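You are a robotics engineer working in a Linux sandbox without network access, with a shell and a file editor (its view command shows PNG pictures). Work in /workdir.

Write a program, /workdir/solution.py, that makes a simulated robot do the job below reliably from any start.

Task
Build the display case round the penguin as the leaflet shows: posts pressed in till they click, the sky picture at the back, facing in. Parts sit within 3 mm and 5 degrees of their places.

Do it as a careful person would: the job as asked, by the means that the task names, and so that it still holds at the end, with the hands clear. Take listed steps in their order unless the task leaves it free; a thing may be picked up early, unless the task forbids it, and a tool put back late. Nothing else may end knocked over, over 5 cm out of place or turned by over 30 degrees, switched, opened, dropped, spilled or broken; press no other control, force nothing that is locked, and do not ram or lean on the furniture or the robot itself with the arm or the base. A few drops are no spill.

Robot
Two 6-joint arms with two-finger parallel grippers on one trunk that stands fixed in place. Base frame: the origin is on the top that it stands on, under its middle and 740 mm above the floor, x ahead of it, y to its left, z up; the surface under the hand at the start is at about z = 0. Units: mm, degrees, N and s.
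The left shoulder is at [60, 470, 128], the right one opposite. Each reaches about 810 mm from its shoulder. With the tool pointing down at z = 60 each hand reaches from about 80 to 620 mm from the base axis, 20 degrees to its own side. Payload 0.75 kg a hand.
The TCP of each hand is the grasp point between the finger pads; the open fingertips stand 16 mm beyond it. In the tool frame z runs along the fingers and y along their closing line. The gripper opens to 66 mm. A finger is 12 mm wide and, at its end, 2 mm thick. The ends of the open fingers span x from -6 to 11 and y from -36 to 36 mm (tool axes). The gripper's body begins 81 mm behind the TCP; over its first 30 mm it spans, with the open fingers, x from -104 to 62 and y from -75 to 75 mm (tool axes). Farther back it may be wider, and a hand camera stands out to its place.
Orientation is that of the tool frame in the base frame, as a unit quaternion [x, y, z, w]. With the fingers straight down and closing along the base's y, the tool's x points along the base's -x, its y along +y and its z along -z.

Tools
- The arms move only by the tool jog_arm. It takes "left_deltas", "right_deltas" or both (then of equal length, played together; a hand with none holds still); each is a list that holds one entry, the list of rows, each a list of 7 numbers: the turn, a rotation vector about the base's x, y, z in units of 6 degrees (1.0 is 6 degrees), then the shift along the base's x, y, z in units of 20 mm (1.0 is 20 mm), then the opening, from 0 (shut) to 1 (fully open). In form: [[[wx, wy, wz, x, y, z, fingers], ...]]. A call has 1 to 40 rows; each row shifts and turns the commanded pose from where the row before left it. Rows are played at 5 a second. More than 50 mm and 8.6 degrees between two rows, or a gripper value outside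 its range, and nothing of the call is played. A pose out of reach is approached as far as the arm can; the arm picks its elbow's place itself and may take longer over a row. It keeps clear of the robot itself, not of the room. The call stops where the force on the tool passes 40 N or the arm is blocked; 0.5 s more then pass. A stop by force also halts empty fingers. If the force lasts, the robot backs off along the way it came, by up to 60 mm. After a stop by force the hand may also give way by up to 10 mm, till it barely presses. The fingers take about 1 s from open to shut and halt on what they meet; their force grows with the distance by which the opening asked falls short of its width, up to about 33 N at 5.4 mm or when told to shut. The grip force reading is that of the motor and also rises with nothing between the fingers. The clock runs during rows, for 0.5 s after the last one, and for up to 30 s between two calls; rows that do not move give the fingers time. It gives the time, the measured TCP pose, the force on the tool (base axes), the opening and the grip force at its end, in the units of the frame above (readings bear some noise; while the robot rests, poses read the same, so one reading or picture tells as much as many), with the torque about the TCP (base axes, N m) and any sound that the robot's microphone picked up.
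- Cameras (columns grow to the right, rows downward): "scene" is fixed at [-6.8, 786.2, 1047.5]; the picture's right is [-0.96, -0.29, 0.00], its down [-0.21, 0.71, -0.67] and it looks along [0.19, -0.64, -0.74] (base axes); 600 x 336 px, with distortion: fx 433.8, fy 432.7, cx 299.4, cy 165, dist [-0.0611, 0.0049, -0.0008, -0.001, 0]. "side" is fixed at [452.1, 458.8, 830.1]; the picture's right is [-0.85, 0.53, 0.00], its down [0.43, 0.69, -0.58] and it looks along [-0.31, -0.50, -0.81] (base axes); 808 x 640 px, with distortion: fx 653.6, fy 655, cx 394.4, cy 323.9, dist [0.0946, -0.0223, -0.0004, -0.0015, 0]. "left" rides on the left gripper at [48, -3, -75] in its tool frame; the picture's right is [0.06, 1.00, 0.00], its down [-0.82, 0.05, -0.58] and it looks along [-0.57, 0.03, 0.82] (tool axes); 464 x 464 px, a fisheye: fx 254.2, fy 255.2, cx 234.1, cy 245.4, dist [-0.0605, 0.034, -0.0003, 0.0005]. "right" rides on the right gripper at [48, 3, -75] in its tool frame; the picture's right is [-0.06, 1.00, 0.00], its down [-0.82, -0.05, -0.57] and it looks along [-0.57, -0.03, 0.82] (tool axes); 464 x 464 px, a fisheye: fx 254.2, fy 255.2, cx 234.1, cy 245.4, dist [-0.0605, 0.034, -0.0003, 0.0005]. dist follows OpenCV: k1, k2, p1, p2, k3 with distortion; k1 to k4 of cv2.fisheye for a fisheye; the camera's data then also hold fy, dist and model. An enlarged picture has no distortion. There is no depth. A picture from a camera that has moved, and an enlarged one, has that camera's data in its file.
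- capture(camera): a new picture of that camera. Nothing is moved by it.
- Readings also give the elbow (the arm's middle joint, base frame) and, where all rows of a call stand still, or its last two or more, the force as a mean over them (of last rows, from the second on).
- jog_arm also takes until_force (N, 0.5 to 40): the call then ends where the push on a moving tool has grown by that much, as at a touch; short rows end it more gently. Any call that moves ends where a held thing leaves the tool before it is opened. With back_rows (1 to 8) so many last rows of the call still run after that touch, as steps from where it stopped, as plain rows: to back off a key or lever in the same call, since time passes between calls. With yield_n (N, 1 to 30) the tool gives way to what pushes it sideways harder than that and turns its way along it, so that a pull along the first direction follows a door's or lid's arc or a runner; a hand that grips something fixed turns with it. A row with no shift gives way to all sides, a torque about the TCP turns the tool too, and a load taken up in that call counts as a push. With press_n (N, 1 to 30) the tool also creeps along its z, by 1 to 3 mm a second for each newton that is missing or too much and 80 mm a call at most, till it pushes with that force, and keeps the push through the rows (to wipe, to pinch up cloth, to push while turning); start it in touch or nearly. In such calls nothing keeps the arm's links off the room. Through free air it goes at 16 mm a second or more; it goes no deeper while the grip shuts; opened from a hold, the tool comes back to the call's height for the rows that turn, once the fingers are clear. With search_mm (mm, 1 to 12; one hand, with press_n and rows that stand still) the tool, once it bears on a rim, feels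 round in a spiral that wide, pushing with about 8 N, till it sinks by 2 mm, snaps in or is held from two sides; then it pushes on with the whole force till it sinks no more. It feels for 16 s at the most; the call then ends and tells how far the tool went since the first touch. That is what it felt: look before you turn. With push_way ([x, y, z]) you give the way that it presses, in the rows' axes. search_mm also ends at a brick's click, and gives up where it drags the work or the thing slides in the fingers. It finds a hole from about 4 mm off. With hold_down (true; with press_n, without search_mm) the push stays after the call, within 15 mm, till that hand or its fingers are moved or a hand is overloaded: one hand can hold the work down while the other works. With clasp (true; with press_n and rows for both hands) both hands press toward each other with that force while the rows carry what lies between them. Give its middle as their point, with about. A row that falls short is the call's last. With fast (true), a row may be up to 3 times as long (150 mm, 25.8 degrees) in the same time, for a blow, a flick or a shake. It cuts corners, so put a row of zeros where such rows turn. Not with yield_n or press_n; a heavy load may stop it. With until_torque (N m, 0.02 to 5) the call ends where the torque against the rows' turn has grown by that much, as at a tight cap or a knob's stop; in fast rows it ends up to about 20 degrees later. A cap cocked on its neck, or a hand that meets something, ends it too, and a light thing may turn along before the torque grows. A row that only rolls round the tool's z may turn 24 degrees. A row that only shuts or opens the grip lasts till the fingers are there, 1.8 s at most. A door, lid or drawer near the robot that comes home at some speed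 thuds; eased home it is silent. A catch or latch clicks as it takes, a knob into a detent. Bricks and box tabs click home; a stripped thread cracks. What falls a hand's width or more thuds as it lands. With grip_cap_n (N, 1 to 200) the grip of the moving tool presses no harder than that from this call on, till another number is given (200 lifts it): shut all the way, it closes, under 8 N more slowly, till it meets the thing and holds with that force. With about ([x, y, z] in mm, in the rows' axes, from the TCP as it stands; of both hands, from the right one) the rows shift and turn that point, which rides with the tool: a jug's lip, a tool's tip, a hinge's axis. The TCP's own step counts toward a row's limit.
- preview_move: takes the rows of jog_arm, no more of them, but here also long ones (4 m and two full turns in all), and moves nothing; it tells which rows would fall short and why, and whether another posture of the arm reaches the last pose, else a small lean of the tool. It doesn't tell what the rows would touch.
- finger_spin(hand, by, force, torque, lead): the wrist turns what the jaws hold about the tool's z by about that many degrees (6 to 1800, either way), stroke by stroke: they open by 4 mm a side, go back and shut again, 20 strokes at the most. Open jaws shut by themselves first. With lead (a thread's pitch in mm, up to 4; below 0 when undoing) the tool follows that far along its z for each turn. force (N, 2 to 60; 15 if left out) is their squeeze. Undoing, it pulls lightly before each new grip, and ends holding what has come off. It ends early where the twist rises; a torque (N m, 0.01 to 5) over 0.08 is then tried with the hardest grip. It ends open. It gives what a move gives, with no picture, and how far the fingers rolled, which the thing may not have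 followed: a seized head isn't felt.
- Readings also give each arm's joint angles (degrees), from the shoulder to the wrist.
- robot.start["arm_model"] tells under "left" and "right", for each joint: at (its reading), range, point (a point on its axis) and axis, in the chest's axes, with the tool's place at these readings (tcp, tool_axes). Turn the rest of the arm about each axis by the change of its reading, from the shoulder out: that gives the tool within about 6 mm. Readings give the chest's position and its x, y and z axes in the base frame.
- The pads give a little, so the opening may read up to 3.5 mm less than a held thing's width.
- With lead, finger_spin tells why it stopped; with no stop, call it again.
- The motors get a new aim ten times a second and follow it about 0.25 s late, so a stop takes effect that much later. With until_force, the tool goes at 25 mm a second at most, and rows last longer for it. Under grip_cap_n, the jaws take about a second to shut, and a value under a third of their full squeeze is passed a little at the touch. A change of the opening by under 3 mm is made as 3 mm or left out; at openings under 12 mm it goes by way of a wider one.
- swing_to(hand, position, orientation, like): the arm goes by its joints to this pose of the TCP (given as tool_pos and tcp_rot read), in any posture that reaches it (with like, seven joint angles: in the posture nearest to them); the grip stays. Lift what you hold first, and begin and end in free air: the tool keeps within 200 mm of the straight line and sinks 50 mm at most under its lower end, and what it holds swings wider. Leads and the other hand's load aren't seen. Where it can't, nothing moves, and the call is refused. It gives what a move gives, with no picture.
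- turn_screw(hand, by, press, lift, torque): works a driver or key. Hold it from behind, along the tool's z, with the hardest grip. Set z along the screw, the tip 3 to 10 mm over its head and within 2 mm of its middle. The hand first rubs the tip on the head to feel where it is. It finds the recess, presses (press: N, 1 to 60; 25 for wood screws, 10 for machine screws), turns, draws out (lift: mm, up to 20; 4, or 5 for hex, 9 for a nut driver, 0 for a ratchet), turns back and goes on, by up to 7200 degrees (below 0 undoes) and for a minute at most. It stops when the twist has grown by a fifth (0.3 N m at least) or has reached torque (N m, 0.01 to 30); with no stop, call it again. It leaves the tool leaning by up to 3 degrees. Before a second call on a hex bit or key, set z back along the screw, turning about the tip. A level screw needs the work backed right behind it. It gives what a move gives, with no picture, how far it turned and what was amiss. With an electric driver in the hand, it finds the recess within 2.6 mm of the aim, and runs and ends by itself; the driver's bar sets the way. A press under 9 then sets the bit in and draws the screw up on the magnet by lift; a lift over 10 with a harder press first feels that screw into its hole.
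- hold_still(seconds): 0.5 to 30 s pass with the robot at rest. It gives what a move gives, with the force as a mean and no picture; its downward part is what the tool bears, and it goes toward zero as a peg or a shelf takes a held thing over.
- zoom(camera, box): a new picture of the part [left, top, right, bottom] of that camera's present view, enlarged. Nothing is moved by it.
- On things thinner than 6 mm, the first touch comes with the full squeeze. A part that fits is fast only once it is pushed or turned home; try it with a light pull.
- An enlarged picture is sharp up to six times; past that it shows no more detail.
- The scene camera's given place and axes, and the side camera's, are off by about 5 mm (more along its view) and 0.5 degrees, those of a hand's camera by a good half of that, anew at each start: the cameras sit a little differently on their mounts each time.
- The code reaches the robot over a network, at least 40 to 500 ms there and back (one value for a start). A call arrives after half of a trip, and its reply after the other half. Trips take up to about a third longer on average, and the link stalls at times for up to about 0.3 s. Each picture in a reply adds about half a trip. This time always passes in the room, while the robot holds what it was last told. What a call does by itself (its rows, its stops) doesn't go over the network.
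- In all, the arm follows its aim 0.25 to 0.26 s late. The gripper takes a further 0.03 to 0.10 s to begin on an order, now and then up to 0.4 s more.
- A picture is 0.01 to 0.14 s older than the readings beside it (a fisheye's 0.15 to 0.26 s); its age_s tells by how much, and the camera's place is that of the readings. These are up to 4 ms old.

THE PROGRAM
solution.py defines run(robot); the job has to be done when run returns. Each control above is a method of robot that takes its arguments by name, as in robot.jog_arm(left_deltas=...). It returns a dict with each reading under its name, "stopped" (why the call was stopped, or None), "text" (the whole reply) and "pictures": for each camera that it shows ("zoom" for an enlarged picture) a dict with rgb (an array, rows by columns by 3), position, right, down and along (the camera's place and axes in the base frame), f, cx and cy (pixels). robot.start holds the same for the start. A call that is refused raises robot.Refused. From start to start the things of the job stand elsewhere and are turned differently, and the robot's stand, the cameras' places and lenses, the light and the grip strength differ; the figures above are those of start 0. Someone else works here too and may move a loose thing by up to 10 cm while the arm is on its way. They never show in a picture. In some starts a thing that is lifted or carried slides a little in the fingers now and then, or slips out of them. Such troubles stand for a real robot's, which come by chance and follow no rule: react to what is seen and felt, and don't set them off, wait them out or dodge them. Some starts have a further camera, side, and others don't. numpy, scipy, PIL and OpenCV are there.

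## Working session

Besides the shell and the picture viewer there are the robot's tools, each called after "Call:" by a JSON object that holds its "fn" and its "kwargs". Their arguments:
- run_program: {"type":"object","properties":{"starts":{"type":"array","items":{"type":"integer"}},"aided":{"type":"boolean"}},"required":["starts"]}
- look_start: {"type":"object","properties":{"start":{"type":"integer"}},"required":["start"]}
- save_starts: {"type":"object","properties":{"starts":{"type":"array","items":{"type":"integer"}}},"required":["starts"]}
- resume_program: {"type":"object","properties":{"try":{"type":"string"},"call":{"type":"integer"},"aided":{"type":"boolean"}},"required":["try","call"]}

Start 0 reads:
clock: 0.0
left_tool_pos: [321.2, 145.3, 232.0]
left_tcp_rot: [0.002, 1.0, 0.006, -0.005]
left_wrist_force: [0.1, 0.2, 0.1]
left_moment: [0.0, 0.01, 0.01]
left_gripper_width: 66.0
left_grasp_force: 0.1
left_joint angles: [51.2, 12.1, 0.0, 73.6, 0.0, 95.3, 50.9]
left_elbow: [136.0, 375.9, 409.2]
right_tool_pos: [339.0, -95.5, 231.0]
right_tcp_rot: [-0.003, 1.0, -0.006, -0.003]
right_wrist_force: [1.1, 0.3, -0.1]
right_moment: [0.01, 0.01, -0.04]
right_gripper_width: 66.0
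right_grasp_force: 0.0
right_joint angles: [53.3, 23.4, 0.0, 56.8, 0.0, 100.6, 53.0]
right_elbow: [164.2, -331.0, 380.0]
chest position: [0.1, -0.0, 128.0]
chest axes: [[1.0, 0.0004, 0.0], [-0.0004, 1.0, 0.0], [0.0, 0.0, 1.0]]
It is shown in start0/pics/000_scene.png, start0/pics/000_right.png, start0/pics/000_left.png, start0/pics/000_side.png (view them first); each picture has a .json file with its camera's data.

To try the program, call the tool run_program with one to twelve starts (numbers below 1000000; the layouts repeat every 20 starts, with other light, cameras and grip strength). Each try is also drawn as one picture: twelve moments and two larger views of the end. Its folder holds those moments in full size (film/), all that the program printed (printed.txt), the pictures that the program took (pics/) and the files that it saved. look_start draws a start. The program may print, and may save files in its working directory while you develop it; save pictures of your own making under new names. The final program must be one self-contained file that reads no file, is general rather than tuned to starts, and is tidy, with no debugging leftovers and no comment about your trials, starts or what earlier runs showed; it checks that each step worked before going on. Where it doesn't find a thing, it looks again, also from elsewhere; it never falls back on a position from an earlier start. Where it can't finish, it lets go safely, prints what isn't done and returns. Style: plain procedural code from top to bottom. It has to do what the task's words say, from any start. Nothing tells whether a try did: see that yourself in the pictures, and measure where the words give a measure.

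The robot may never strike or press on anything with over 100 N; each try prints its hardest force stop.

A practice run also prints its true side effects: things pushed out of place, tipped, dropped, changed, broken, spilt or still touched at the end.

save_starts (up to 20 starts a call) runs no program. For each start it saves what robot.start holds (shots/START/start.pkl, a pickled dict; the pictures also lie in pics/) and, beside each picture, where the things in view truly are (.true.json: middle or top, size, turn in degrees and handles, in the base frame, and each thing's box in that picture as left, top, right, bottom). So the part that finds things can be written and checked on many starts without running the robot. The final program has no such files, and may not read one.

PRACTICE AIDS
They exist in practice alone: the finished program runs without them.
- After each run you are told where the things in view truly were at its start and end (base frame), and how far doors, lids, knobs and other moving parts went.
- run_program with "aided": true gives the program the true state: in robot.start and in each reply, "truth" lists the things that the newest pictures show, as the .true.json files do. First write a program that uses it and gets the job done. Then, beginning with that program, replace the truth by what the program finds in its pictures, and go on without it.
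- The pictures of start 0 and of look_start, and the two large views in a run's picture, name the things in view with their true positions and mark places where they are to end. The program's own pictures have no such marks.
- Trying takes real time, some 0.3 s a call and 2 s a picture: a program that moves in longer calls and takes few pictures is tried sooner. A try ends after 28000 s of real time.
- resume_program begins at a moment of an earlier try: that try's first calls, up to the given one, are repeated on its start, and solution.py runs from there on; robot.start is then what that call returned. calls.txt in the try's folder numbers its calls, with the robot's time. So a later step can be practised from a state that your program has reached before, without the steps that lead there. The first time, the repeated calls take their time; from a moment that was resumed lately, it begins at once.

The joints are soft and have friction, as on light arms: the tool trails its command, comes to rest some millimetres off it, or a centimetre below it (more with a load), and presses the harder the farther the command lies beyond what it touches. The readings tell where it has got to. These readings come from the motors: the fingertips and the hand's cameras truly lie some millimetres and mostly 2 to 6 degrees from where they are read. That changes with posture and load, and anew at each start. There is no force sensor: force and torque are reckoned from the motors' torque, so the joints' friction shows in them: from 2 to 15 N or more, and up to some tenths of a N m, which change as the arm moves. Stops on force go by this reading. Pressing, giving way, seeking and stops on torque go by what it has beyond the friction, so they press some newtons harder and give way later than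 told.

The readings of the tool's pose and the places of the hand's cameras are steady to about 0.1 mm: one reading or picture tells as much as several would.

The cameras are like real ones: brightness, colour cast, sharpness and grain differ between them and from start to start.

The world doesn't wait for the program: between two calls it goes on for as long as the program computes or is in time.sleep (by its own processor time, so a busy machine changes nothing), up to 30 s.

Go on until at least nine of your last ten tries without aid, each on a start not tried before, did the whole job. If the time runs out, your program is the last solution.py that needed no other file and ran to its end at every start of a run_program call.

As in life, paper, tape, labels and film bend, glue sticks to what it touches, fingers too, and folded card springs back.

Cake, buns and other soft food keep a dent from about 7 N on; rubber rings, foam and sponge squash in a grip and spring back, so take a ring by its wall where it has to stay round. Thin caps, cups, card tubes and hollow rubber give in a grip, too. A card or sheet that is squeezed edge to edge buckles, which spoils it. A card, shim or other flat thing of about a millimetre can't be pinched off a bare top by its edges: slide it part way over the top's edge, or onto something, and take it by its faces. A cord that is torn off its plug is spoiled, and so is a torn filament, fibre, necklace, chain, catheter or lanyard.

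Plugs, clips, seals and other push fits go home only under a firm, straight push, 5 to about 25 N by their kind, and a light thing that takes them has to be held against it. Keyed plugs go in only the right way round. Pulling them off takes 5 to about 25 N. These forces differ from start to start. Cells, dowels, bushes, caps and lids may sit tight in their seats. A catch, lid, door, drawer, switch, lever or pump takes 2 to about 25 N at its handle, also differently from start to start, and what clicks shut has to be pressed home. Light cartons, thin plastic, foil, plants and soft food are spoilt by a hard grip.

```bash
cd /workdir; ls -laR . | head -60; nproc; free -g; python3 -c "import cv2, numpy, scipy; print(cv2.__version__, numpy.__version__, scipy.__version__)"; for f in start0/pics/*.json; do echo $f; cat $f; echo; done
```

```text
.:
total 16
drwxr-xr-x  4 agent agent 4096 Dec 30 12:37 .
drwxr-xr-x 22 root  root  4096 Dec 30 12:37 ..
drwxr-xr-x  2 agent agent 4096 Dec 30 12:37 pics
drwxr-xr-x  3 agent agent 4096 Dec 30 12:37 start0

./pics:
total 8
drwxr-xr-x 2 agent agent 4096 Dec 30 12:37 .
drwxr-xr-x 4 agent agent 4096 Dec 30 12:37 ..

./start0:
total 12
drwxr-xr-x 3 agent agent 4096 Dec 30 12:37 .
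drwxr-xr-x 4 agent agent 4096 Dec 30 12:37 ..
drwxr-xr-x 2 agent agent 4096 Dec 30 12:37 pics

./start0/pics:
total 1732
drwxr-xr-x 2 agent agent   4096 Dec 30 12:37 .
drwxr-xr-x 3 agent agent   4096 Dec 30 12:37 ..
-rw-r--r-- 1 agent agent    270 Jan  1  1970 000_left.json
-rw-r--r-- 1 agent agent 281265 Jan  1  1970 000_left.png
-rw-r--r-- 1 agent agent    273 Jan  1  1970 000_right.json
-rw-r--r-- 1 agent agent 306589 Jan  1  1970 000_right.png
-rw-r--r-- 1 agent agent    274 Jan  1  1970 000_scene.json
-rw-r--r-- 1 agent agent 318941 Jan  1  1970 000_scene.png
-rw-r--r-- 1 agent agent    274 Jan  1  1970 000_side.json
-rw-r--r-- 1 agent agent 838430 Jan  1  1970 000_side.png
2
               total        used        free      shared  buff/cache   available
Mem:               3           0           3           0           0           3
Swap:              0           0           0
4.12.0 2.3.5 1.16.1
start0/pics/000_left.json
{"position": [275.2, 142.4, 307.3], "right": [-0.0559, 0.9983, 0.0138], "down": [0.8235, 0.0384, 0.5659], "along": [0.5645, 0.043, -0.8243], "f": 254.2, "cx": 234.1, "cy": 245.4, "fy": 255.2, "dist": [-0.0605, 0.034, -0.0003, 0.0005], "model": "fisheye", "age_s": 0.189}
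start0/pics/000_right.json
{"position": [291.1, -93.4, 307.6], "right": [0.0542, 0.9985, -0.0117], "down": [0.8224, -0.0379, 0.5676], "along": [0.5663, -0.0404, -0.8232], "f": 254.2, "cx": 234.1, "cy": 245.4, "fy": 255.2, "dist": [-0.0605, 0.034, -0.0003, 0.0005], "model": "fisheye", "age_s": 0.178}
start0/pics/000_scene.json
{"position": [-6.8, 786.2, 1047.5], "right": [-0.9583, -0.2857, 0.0], "down": [-0.2116, 0.7098, -0.6719], "along": [0.192, -0.6439, -0.7407], "f": 433.8, "cx": 299.4, "cy": 165.0, "fy": 432.7, "dist": [-0.0611, 0.0049, -0.0008, -0.001, 0], "model": "radial", "age_s": 0.129}
start0/pics/000_side.json
{"position": [452.1, 458.8, 830.1], "right": [-0.8503, 0.5264, 0.0], "down": [0.4276, 0.6907, -0.5832], "along": [-0.307, -0.4959, -0.8123], "f": 653.6, "cx": 394.4, "cy": 323.9, "fy": 655.0, "dist": [0.0946, -0.0223, -0.0004, -0.0015, 0], "model": "radial", "age_s": 0.119}
```

View /workdir/start0/pics/000_scene.png

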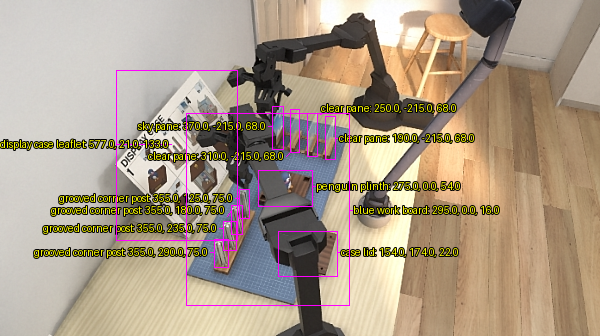

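View /workdir/start0/pics/000_side.png

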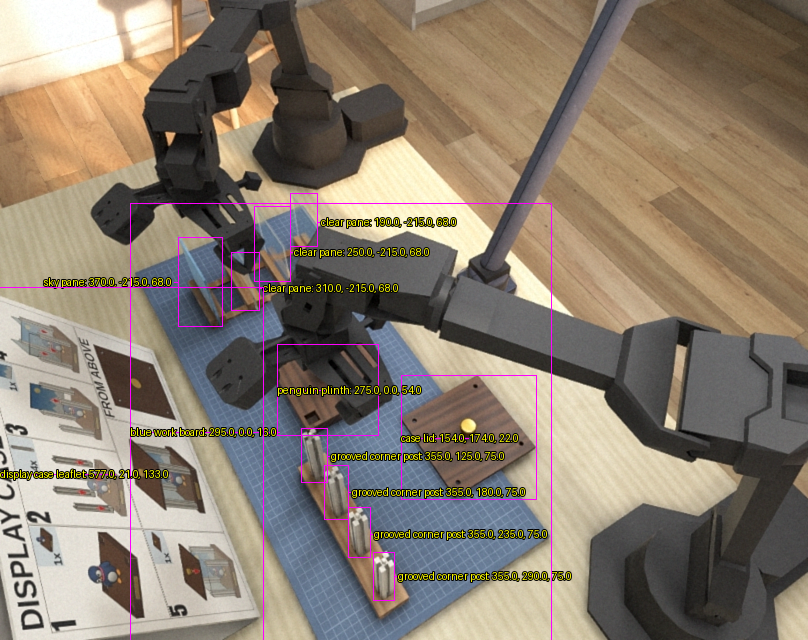

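View /workdir/start0/pics/000_left.png

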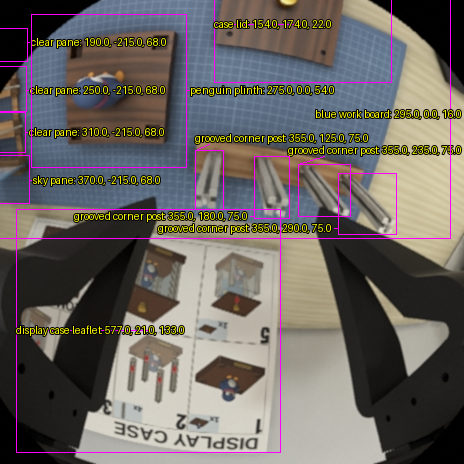

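View /workdir/start0/pics/000_right.png

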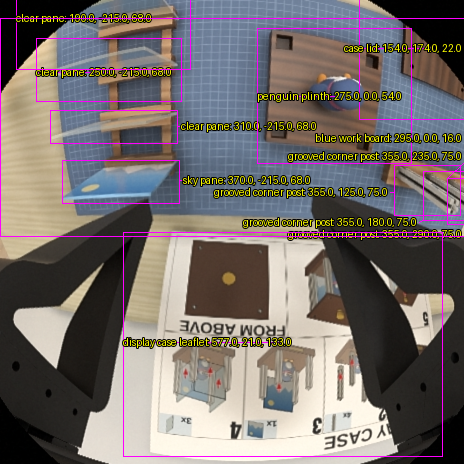

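Call:
{"fn": "save_starts", "kwargs": {"starts": [0,1,2,3,4,5,6,7,8,9,10,11,12,13,14,15,16,17,18,19]}}

```text
shots/0: start.pkl, pics/000_scene.true.json, pics/000_right.true.json, pics/000_left.true.json, pics/000_side.true.json
shots/1: start.pkl, pics/000_scene.true.json, pics/000_right.true.json, pics/000_left.true.json, pics/000_side.true.json
shots/2: start.pkl, pics/000_scene.true.json, pics/000_right.true.json, pics/000_left.true.json, pics/000_side.true.json
shots/3: start.pkl, pics/000_scene.true.json, pics/000_right.true.json, pics/000_left.true.json, pics/000_side.true.json
shots/4: start.pkl, pics/000_scene.true.json, pics/000_right.true.json, pics/000_left.true.json, pics/000_side.true.json
shots/5: start.pkl, pics/000_scene.true.json, pics/000_right.true.json, pics/000_left.true.json, pics/000_side.true.json
shots/6: start.pkl, pics/000_scene.true.json, pics/000_right.true.json, pics/000_left.true.json, pics/000_side.true.json
shots/7: start.pkl, pics/000_scene.true.json, pics/000_right.true.json, pics/000_left.true.json, pics/000_side.true.json
shots/8: start.pkl, pics/000_scene.true.json, pics/000_right.true.json, pics/000_left.true.json, pics/000_side.true.json
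shots/9: start.pkl, pics/000_scene.true.json, pics/000_right.true.json, pics/000_left.true.json, pics/000_side.true.json
shots/10: start.pkl, pics/000_scene.true.json, pics/000_right.true.json, pics/000_left.true.json, pics/000_side.true.json
shots/11: start.pkl, pics/000_scene.true.json, pics/000_right.true.json, pics/000_left.true.json, pics/000_side.true.json
shots/12: start.pkl, pics/000_scene.true.json, pics/000_right.true.json, pics/000_left.true.json, pics/000_side.true.json
shots/13: start.pkl, pics/000_scene.true.json, pics/000_right.true.json, pics/000_left.true.json, pics/000_side.true.json
shots/14: start.pkl, pics/000_scene.true.json, pics/000_right.true.json, pics/000_left.true.json, pics/000_side.true.json
shots/15: start.pkl, pics/000_scene.true.json, pics/000_right.true.json, pics/000_left.true.json, pics/000_side.true.json
shots/16: start.pkl, pics/000_scene.true.json, pics/000_right.true.json, pics/000_left.true.json, pics/000_side.true.json
shots/17: start.pkl, pics/000_scene.true.json, pics/000_right.true.json, pics/000_left.true.json, pics/000_side.true.json
shots/18: start.pkl, pics/000_scene.true.json, pics/000_right.true.json, pics/000_left.true.json, pics/000_side.true.json
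shots/19: start.pkl, pics/000_scene.true.json, pics/000_right.true.json, pics/000_left.true.json, pics/000_side.true.json
```

```bash
cd /workdir; ls -R shots | head -40
```

```text
shots:
0
1
10
11
12
13
14
15
16
17
18
19
2
3
4
5
6
7
8
9

shots/0:
pics
start.pkl

shots/0/pics:
000_left.json
000_left.png
000_left.true.json
000_right.json
000_right.png
000_right.true.json
000_scene.json
000_scene.png
000_scene.true.json
000_side.json
000_side.png
000_side.true.json
```

```bash
cd /workdir; cat shots/0/pics/000_side.true.json; echo; python3 -c "
import pickle
d=pickle.load(open('shots/0/start.pkl','rb'))
for k,v in d.items():
    if k=='pictures':
        for c,p in v.items(): print(c,{a:(b.shape if a=='rgb' else b) for a,b in p.items()})
    else: print(k,':',v)
"
```

```text
{"time_s": 0.0, "things": [{"name": "sky pane", "centre": [370.0, -215.0, 68.0], "size": [96.0, 3.0, 109.0], "yaw": -90.0, "tilt": 0, "foot_top_z": [13.0, 122.0], "box": [178, 237, 222, 326]}, {"name": "clear pane", "centre": [310.0, -215.0, 68.0], "size": [96.0, 3.0, 109.0], "yaw": -90.0, "tilt": 0, "foot_top_z": [13.0, 122.0], "box": [231, 251, 257, 310]}, {"name": "clear pane", "centre": [250.0, -215.0, 68.0], "size": [96.0, 3.0, 109.0], "yaw": -90.0, "tilt": 0, "foot_top_z": [13.0, 122.0], "box": [255, 208, 290, 281]}, {"name": "clear pane", "centre": [190.0, -215.0, 68.0], "size": [96.0, 3.0, 109.0], "yaw": -90.0, "tilt": 0, "foot_top_z": [13.0, 122.0], "box": [290, 193, 318, 246]}, {"name": "case lid", "centre": [154.0, 174.0, 22.0], "size": [132.0, 132.0, 26.0], "yaw": 0.0, "tilt": 0, "foot_top_z": [9.0, 35.0], "box": [401, 375, 536, 499]}, {"name": "grooved corner post", "centre": [355.0, 290.0, 75.0], "size": [16.0, 16.0, 131.0], "yaw": -90.0, "tilt": 0, "foot_top_z": [9.0, 140.0], "box":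 [373, 552, 394, 600]}, {"name": "grooved corner post", "centre": [355.0, 235.0, 75.0], "size": [16.0, 16.0, 131.0], "yaw": -90.0, "tilt": 0, "foot_top_z": [9.0, 140.0], "box": [348, 507, 370, 557]}, {"name": "grooved corner post", "centre": [355.0, 180.0, 75.0], "size": [16.0, 16.0, 131.0], "yaw": -90.0, "tilt": 0, "foot_top_z": [9.0, 140.0], "box": [324, 465, 348, 519]}, {"name": "grooved corner post", "centre": [355.0, 125.0, 75.0], "size": [16.0, 16.0, 131.0], "yaw": -90.0, "tilt": 0, "foot_top_z": [9.0, 140.0], "box": [301, 428, 327, 482]}, {"name": "penguin plinth", "centre": [275.0, 0.0, 54.0], "size": [132.0, 132.0, 89.0], "yaw": -90.0, "tilt": 0, "foot_top_z": [9.0, 98.0], "box": [277, 344, 378, 435]}, {"name": "blue work board", "centre": [295.0, 0.0, 16.0], "size": [680.0, 300.0, 31.0], "yaw": -90.0, "tilt": 0, "foot_top_z": [0.0, 31.0], "box": [130, 203, 551, 657]}, {"name": "display case leaflet", "centre": [577.0, 21.0, 133.0], "size": [420.0, 193.0, 265.0], "yaw": -92.0, "tilt": 0, "foot_top_z": [0.0, 265.0], "box": [-32, 287, 263, 662]}]}
stopped : None
text : clock: 0.0
left_tool_pos: [321.2, 145.3, 232.0]
left_tcp_rot: [0.002, 1.0, 0.006, -0.005]
left_wrist_force: [0.1, 0.2, 0.1]
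left_moment: [0.0, 0.01, 0.01]
left_gripper_width: 66.0
left_grasp_force: 0.1
left_joint angles: [51.2, 12.1, 0.0, 73.6, 0.0, 95.3, 50.9]
left_elbow: [136.0, 375.9, 409.2]
right_tool_pos: [339.0, -95.5, 231.0]
right_tcp_rot: [-0.003, 1.0, -0.006, -0.003]
right_wrist_force: [1.1, 0.3, -0.1]
right_moment: [0.01, 0.01, -0.04]
right_gripper_width: 66.0
right_grasp_force: 0.0
right_joint angles: [53.3, 23.4, 0.0, 56.8, 0.0, 100.6, 53.0]
right_elbow: [164.2, -331.0, 380.0]
chest position: [0.1, -0.0, 128.0]
chest axes: [[1.0, 0.0004, 0.0], [-0.0004, 1.0, 0.0], [0.0, 0.0, 1.0]]
clock : 0.0
left_tool_pos : [321.2, 145.3, 232.0]
left_tcp_rot : [0.002, 1.0, 0.006, -0.005]
left_wrist_force : [0.1, 0.2, 0.1]
left_moment : [0.0, 0.01, 0.01]
left_gripper_width : 66.0
left_grasp_force : 0.1
left_joint angles : [51.2, 12.1, 0.0, 73.6, 0.0, 95.3, 50.9]
left_elbow : [136.0, 375.9, 409.2]
right_tool_pos : [339.0, -95.5, 231.0]
right_tcp_rot : [-0.003, 1.0, -0.006, -0.003]
right_wrist_force : [1.1, 0.3, -0.1]
right_moment : [0.01, 0.01, -0.04]
right_gripper_width : 66.0
right_grasp_force : 0.0
right_joint angles : [53.3, 23.4, 0.0, 56.8, 0.0, 100.6, 53.0]
right_elbow : [164.2, -331.0, 380.0]
chest position : [0.1, -0.0, 128.0]
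chest axes : [[1.0, 0.0004, 0.0], [-0.0004, 1.0, 0.0], [0.0, 0.0, 1.0]]
scene {'position': array([  -6.8,  786.2, 1047.5]), 'right': array([-0.9583, -0.2857,  0.    ]), 'down': array([-0.2116,  0.7098, -0.6719]), 'along': array([ 0.192 , -0.6439, -0.7407]), 'f': 433.8, 'cx': 299.4, 'cy': 165.0, 'fy': 432.7, 'dist': array([-0.0611,  0.0049, -0.0008, -0.001 ,  0.    ]), 'model': 'radial', 'age_s': 0.129, 'rgb': (336, 600, 3)}
right {'position': array([291.1, -93.4, 307.6]), 'right': array([ 0.0542,  0.9985, -0.0117]), 'down': array([ 0.8224, -0.0379,  0.5676]), 'along': array([ 0.5663, -0.0404, -0.8232]), 'f': 254.2, 'cx': 234.1, 'cy': 245.4, 'fy': 255.2, 'dist': array([-0.0605,  0.034 , -0.0003,  0.0005]), 'model': 'fisheye', 'age_s': 0.178, 'rgb': (464, 464, 3)}
left {'position': array([275.2, 142.4, 307.3]), 'right': array([-0.0559,  0.9983,  0.0138]), 'down': array([0.8235, 0.0384, 0.5659]), 'along': array([ 0.5645,  0.043 , -0.8243]), 'f': 254.2, 'cx': 234.1, 'cy': 245.4, 'fy': 255.2, 'dist': array([-0.0605,  0.034 , -0.0003,  0.0005]), 'model': 'fisheye', 'age_s': 0.189, 'rgb': (464, 464, 3)}
side {'position': array([452.1, 458.8, 830.1]), 'right': array([-0.8503,  0.5264,  0.    ]), 'down': array([ 0.4276,  0.6907, -0.5832]), 'along': array([-0.307 , -0.4959, -0.8123]), 'f': 653.6, 'cx': 394.4, 'cy': 323.9, 'fy': 655.0, 'dist': array([ 0.0946, -0.0223, -0.0004, -0.0015,  0.    ]), 'model': 'radial', 'age_s': 0.119, 'rgb': (640, 808, 3)}
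arm_model : {'left': {'at': [51.18, 12.08, 0.0, 73.56, 0.04, 95.29, 50.9], 'range': [[-175.0, 175.0], [-104.0, 70.0], [0.0, 0.0], [2.0, 178.0], [-175.0, 175.0], [-105.0, 126.0], [-175.0, 175.0]], 'point': [[60.0, 470.0, -48.0], [60.0, 470.0, 0.0], [60.0, 470.0, 0.0], [135.9, 375.7, 280.9], [260.9, 220.3, 296.1], [323.4, 142.7, 303.7], [322.3, 144.0, 199.0]], 'axis': [[0.0, 0.0, -1.0], [0.7791, 0.6269, 0.0], [0.0, 0.0, 0.0], [0.7791, 0.6269, 0.0], [-0.6251, 0.7768, -0.0759], [0.7791, 0.6269, -0.0006], [0.0107, -0.0123, 0.9999]], 'slides': [False, False, False, False, False, False, False], 'tcp': [321.4, 145.1, 104.0], 'tool_axes': [[-0.9999, 0.004, 0.0099], [0.0042, 0.9999, 0.0123], [-0.0099, 0.0123, -0.9999]]}, 'right': {'at': [53.31, 23.4, 0.0, 56.81, -0.02, 100.62, 52.96], 'range': [[-175.0, 175.0], [-104.0, 70.0], [0.0, 0.0], [2.0, 178.0], [-175.0, 175.0], [-105.0, 126.0], [-175.0, 175.0]], 'point': [[60.0, -470.0, -48.0], [60.0, -470.0, 0.0], [60.0, -470.0, 0.0], [163.8, -330.6, 251.7], [281.6, -172.6, 285.7], [340.4, -93.6, 302.7], [339.6, -94.8, 198.0]], 'axis': [[0.0, 0.0, 1.0], [-0.8019, 0.5974, 0.0], [0.0, 0.0, 0.0], [-0.8019, 0.5974, 0.0], [0.5887, 0.7903, 0.17], [-0.8019, 0.5975, -0.0004], [-0.0083, -0.0118, -0.9999]], 'slides': [False, False, False, False, False, False, False], 'tcp': [338.9, -95.9, 103.0], 'tool_axes': [[-1.0, -0.0052, 0.0076], [-0.0053, 0.9999, -0.0117], [-0.0075, -0.0118, -0.9999]]}}
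```

```bash
cd /workdir; python3 -c "
import json,glob,pickle
for s in range(20):
    d=pickle.load(open(f'shots/{s}/start.pkl','rb'))
    T={}
    for f in glob.glob(f'shots/{s}/pics/*.true.json'):
        j=json.load(open(f))
        L=j if isinstance(j,list) else j.get('things',j)
        for t in L:
            T[json.dumps({k:v for k,v in t.items() if k!='box'})]=1
    print(s,list(d['pictures']),d['left_tool_pos'],d['right_tool_pos'])
    if s<3:
        for t in sorted(T): print('   ',t)
"
```

```text
0 ['scene', 'right', 'left', 'side'] [321.2, 145.3, 232.0] [339.0, -95.5, 231.0]
    {"name": "blue work board", "centre": [295.0, 0.0, 16.0], "size": [680.0, 300.0, 31.0], "yaw": -90.0, "tilt": 0, "foot_top_z": [0.0, 31.0]}
    {"name": "case lid", "centre": [154.0, 174.0, 22.0], "size": [132.0, 132.0, 26.0], "yaw": 0.0, "tilt": 0, "foot_top_z": [9.0, 35.0]}
    {"name": "clear pane", "centre": [190.0, -215.0, 68.0], "size": [96.0, 3.0, 109.0], "yaw": -90.0, "tilt": 0, "foot_top_z": [13.0, 122.0]}
    {"name": "clear pane", "centre": [250.0, -215.0, 68.0], "size": [96.0, 3.0, 109.0], "yaw": -90.0, "tilt": 0, "foot_top_z": [13.0, 122.0]}
    {"name": "clear pane", "centre": [310.0, -215.0, 68.0], "size": [96.0, 3.0, 109.0], "yaw": -90.0, "tilt": 0, "foot_top_z": [13.0, 122.0]}
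    {"name": "display case leaflet", "centre": [577.0, 21.0, 133.0], "size": [420.0, 193.0, 265.0], "yaw": -92.0, "tilt": 0, "foot_top_z": [0.0, 265.0]}
    {"name": "grooved corner post", "centre": [355.0, 125.0, 75.0], "size": [16.0, 16.0, 131.0], "yaw": -90.0, "tilt": 0, "foot_top_z": [9.0, 140.0]}
    {"name": "grooved corner post", "centre": [355.0, 180.0, 75.0], "size": [16.0, 16.0, 131.0], "yaw": -90.0, "tilt": 0, "foot_top_z": [9.0, 140.0]}
    {"name": "grooved corner post", "centre": [355.0, 235.0, 75.0], "size": [16.0, 16.0, 131.0], "yaw": -90.0, "tilt": 0, "foot_top_z": [9.0, 140.0]}
    {"name": "grooved corner post", "centre": [355.0, 290.0, 75.0], "size": [16.0, 16.0, 131.0], "yaw": -90.0, "tilt": 0, "foot_top_z": [9.0, 140.0]}
    {"name": "penguin plinth", "centre": [275.0, 0.0, 54.0], "size": [132.0, 132.0, 89.0], "yaw": -90.0, "tilt": 0, "foot_top_z": [9.0, 98.0]}
    {"name": "sky pane", "centre": [370.0, -215.0, 68.0], "size": [96.0, 3.0, 109.0], "yaw": -90.0, "tilt": 0, "foot_top_z": [13.0, 122.0]}
1 ['scene', 'right', 'left', 'side'] [316.3, 273.8, 269.7] [347.0, -64.6, 230.5]
    {"name": "blue work board", "centre": [345.0, 50.0, 16.0], "size": [680.0, 300.0, 31.0], "yaw": -90.0, "tilt": 0, "foot_top_z": [0.0, 31.0]}
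    {"name": "case lid", "centre": [256.0, 329.0, 22.0], "size": [132.0, 132.0, 26.0], "yaw": -93.0, "tilt": 0, "foot_top_z": [9.0, 35.0]}
    {"name": "clay doughnut", "centre": [290.0, 630.0, 9.0], "size": [40.0, 39.0, 18.0], "yaw": 90.0, "tilt": 0, "foot_top_z": [0.0, 18.0]}
    {"name": "clear pane", "centre": [240.0, -165.0, 68.0], "size": [96.0, 3.0, 109.0], "yaw": -90.0, "tilt": 0, "foot_top_z": [13.0, 122.0]}
    {"name": "clear pane", "centre": [300.0, -165.0, 68.0], "size": [96.0, 3.0, 109.0], "yaw": -90.0, "tilt": 0, "foot_top_z": [13.0, 122.0]}
    {"name": "clear pane", "centre": [360.0, -165.0, 68.0], "size": [96.0, 3.0, 109.0], "yaw": -90.0, "tilt": 0, "foot_top_z": [13.0, 122.0]}
    {"name": "display case leaflet", "centre": [634.0, -26.0, 133.0], "size": [420.0, 193.0, 265.0], "yaw": -90.0, "tilt": 0, "foot_top_z": [0.0, 265.0]}
    {"name": "grooved corner post", "centre": [405.0, 175.0, 75.0], "size": [16.0, 16.0, 131.0], "yaw": -90.0, "tilt": 0, "foot_top_z": [9.0, 140.0]}
    {"name": "grooved corner post", "centre": [405.0, 230.0, 75.0], "size": [16.0, 16.0, 131.0], "yaw": -90.0, "tilt": 0, "foot_top_z": [9.0, 140.0]}
    {"name": "grooved corner post", "centre": [405.0, 285.0, 75.0], "size": [16.0, 16.0, 131.0], "yaw": -90.0, "tilt": 0, "foot_top_z": [9.0, 140.0]}
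    {"name": "grooved corner post", "centre": [405.0, 340.0, 75.0], "size": [16.0, 16.0, 131.0], "yaw": -90.0, "tilt": 0, "foot_top_z": [9.0, 140.0]}
    {"name": "penguin plinth", "centre": [325.0, 50.0, 54.0], "size": [132.0, 132.0, 89.0], "yaw": -90.0, "tilt": 0, "foot_top_z": [9.0, 98.0]}
    {"name": "sky pane", "centre": [420.0, -165.0, 68.0], "size": [96.0, 3.0, 109.0], "yaw": -90.0, "tilt": 0, "foot_top_z": [13.0, 122.0]}
2 ['scene', 'right', 'left', 'side'] [316.6, 155.1, 262.5] [336.5, -106.7, 231.3]
    {"name": "blue work board", "centre": [295.0, 0.0, 16.0], "size": [680.0, 300.0, 31.0], "yaw": -90.0, "tilt": 0, "foot_top_z": [0.0, 31.0]}
    {"name": "case lid", "centre": [248.0, 233.0, 22.0], "size": [132.0, 132.0, 26.0], "yaw": 88.0, "tilt": 0, "foot_top_z": [9.0, 35.0]}
    {"name": "clear pane", "centre": [190.0, -215.0, 68.0], "size": [96.0, 3.0, 109.0], "yaw": -90.0, "tilt": 0, "foot_top_z": [13.0, 122.0]}
    {"name": "clear pane", "centre": [250.0, -215.0, 68.0], "size": [96.0, 3.0, 109.0], "yaw": -90.0, "tilt": 0, "foot_top_z": [13.0, 122.0]}
    {"name": "clear pane", "centre": [310.0, -215.0, 68.0], "size": [96.0, 3.0, 109.0], "yaw": -90.0, "tilt": 0, "foot_top_z": [13.0, 122.0]}
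    {"name": "display case leaflet", "centre": [574.0, -40.0, 133.0], "size": [420.0, 193.0, 265.0], "yaw": -87.0, "tilt": 0, "foot_top_z": [0.0, 265.0]}
    {"name": "grooved corner post", "centre": [355.0, 125.0, 75.0], "size": [16.0, 16.0, 131.0], "yaw": -90.0, "tilt": 0, "foot_top_z": [9.0, 140.0]}
    {"name": "grooved corner post", "centre": [355.0, 180.0, 75.0], "size": [16.0, 16.0, 131.0], "yaw": -90.0, "tilt": 0, "foot_top_z": [9.0, 140.0]}
    {"name": "grooved corner post", "centre": [355.0, 235.0, 75.0], "size": [16.0, 16.0, 131.0], "yaw": -90.0, "tilt": 0, "foot_top_z": [9.0, 140.0]}
    {"name": "grooved corner post", "centre": [355.0, 290.0, 75.0], "size": [16.0, 16.0, 131.0], "yaw": -90.0, "tilt": 0, "foot_top_z": [9.0, 140.0]}
    {"name": "penguin plinth", "centre": [275.0, 0.0, 54.0], "size": [132.0, 132.0, 89.0], "yaw": -90.0, "tilt": 0, "foot_top_z": [9.0, 98.0]}
    {"name": "sky pane", "centre": [370.0, -215.0, 68.0], "size": [96.0, 3.0, 109.0], "yaw": -90.0, "tilt": 0, "foot_top_z": [13.0, 122.0]}
3 ['scene', 'right', 'left', 'side'] [302.9, 182.3, 283.1] [341.8, -88.5, 230.7]
4 ['scene', 'right', 'left', 'side'] [393.7, 262.5, 231.7] [342.2, -85.5, 231.3]
5 ['scene', 'right', 'left', 'side'] [295.0, 195.0, 282.9] [344.2, -76.7, 231.2]
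6 ['scene', 'right', 'left', 'side'] [312.6, 164.5, 263.9] [343.5, -81.0, 231.0]
7 ['scene', 'right', 'left', 'side'] [334.4, 110.6, 231.3] [313.8, -160.9, 232.1]
8 ['scene', 'right', 'left', 'side'] [397.2, 278.1, 232.3] [287.3, -28.8, 230.6]
9 ['scene', 'right', 'left', 'side'] [325.1, 137.5, 275.2] [280.0, -69.0, 279.2]
10 ['scene', 'right', 'left', 'side'] [331.6, 254.3, 232.9] [343.3, -81.8, 231.0]
11 ['scene', 'right', 'left', 'side'] [290.4, 203.1, 292.7] [344.5, -76.3, 230.7]
12 ['scene', 'right', 'left', 'side'] [326.5, 133.4, 254.6] [272.0, -95.5, 273.9]
13 ['scene', 'right', 'left', 'side'] [355.9, 217.9, 231.9] [333.7, -114.5, 231.3]
14 ['scene', 'right', 'left', 'side'] [297.1, 191.5, 276.6] [348.9, -52.4, 230.4]
15 ['scene', 'right', 'left', 'side'] [358.9, 213.3, 231.7] [343.3, -80.9, 231.2]
16 ['scene', 'right', 'left', 'side'] [356.6, 217.1, 232.3] [337.5, -103.6, 230.6]
17 ['scene', 'right', 'left', 'side'] [300.7, 185.8, 264.1] [275.9, -84.9, 264.2]
18 ['scene', 'right', 'left', 'side'] [361.1, 209.4, 232.0] [273.3, -93.0, 272.3]
19 ['scene', 'right', 'left', 'side'] [344.9, 235.3, 232.9] [348.0, -58.7, 230.4]
```

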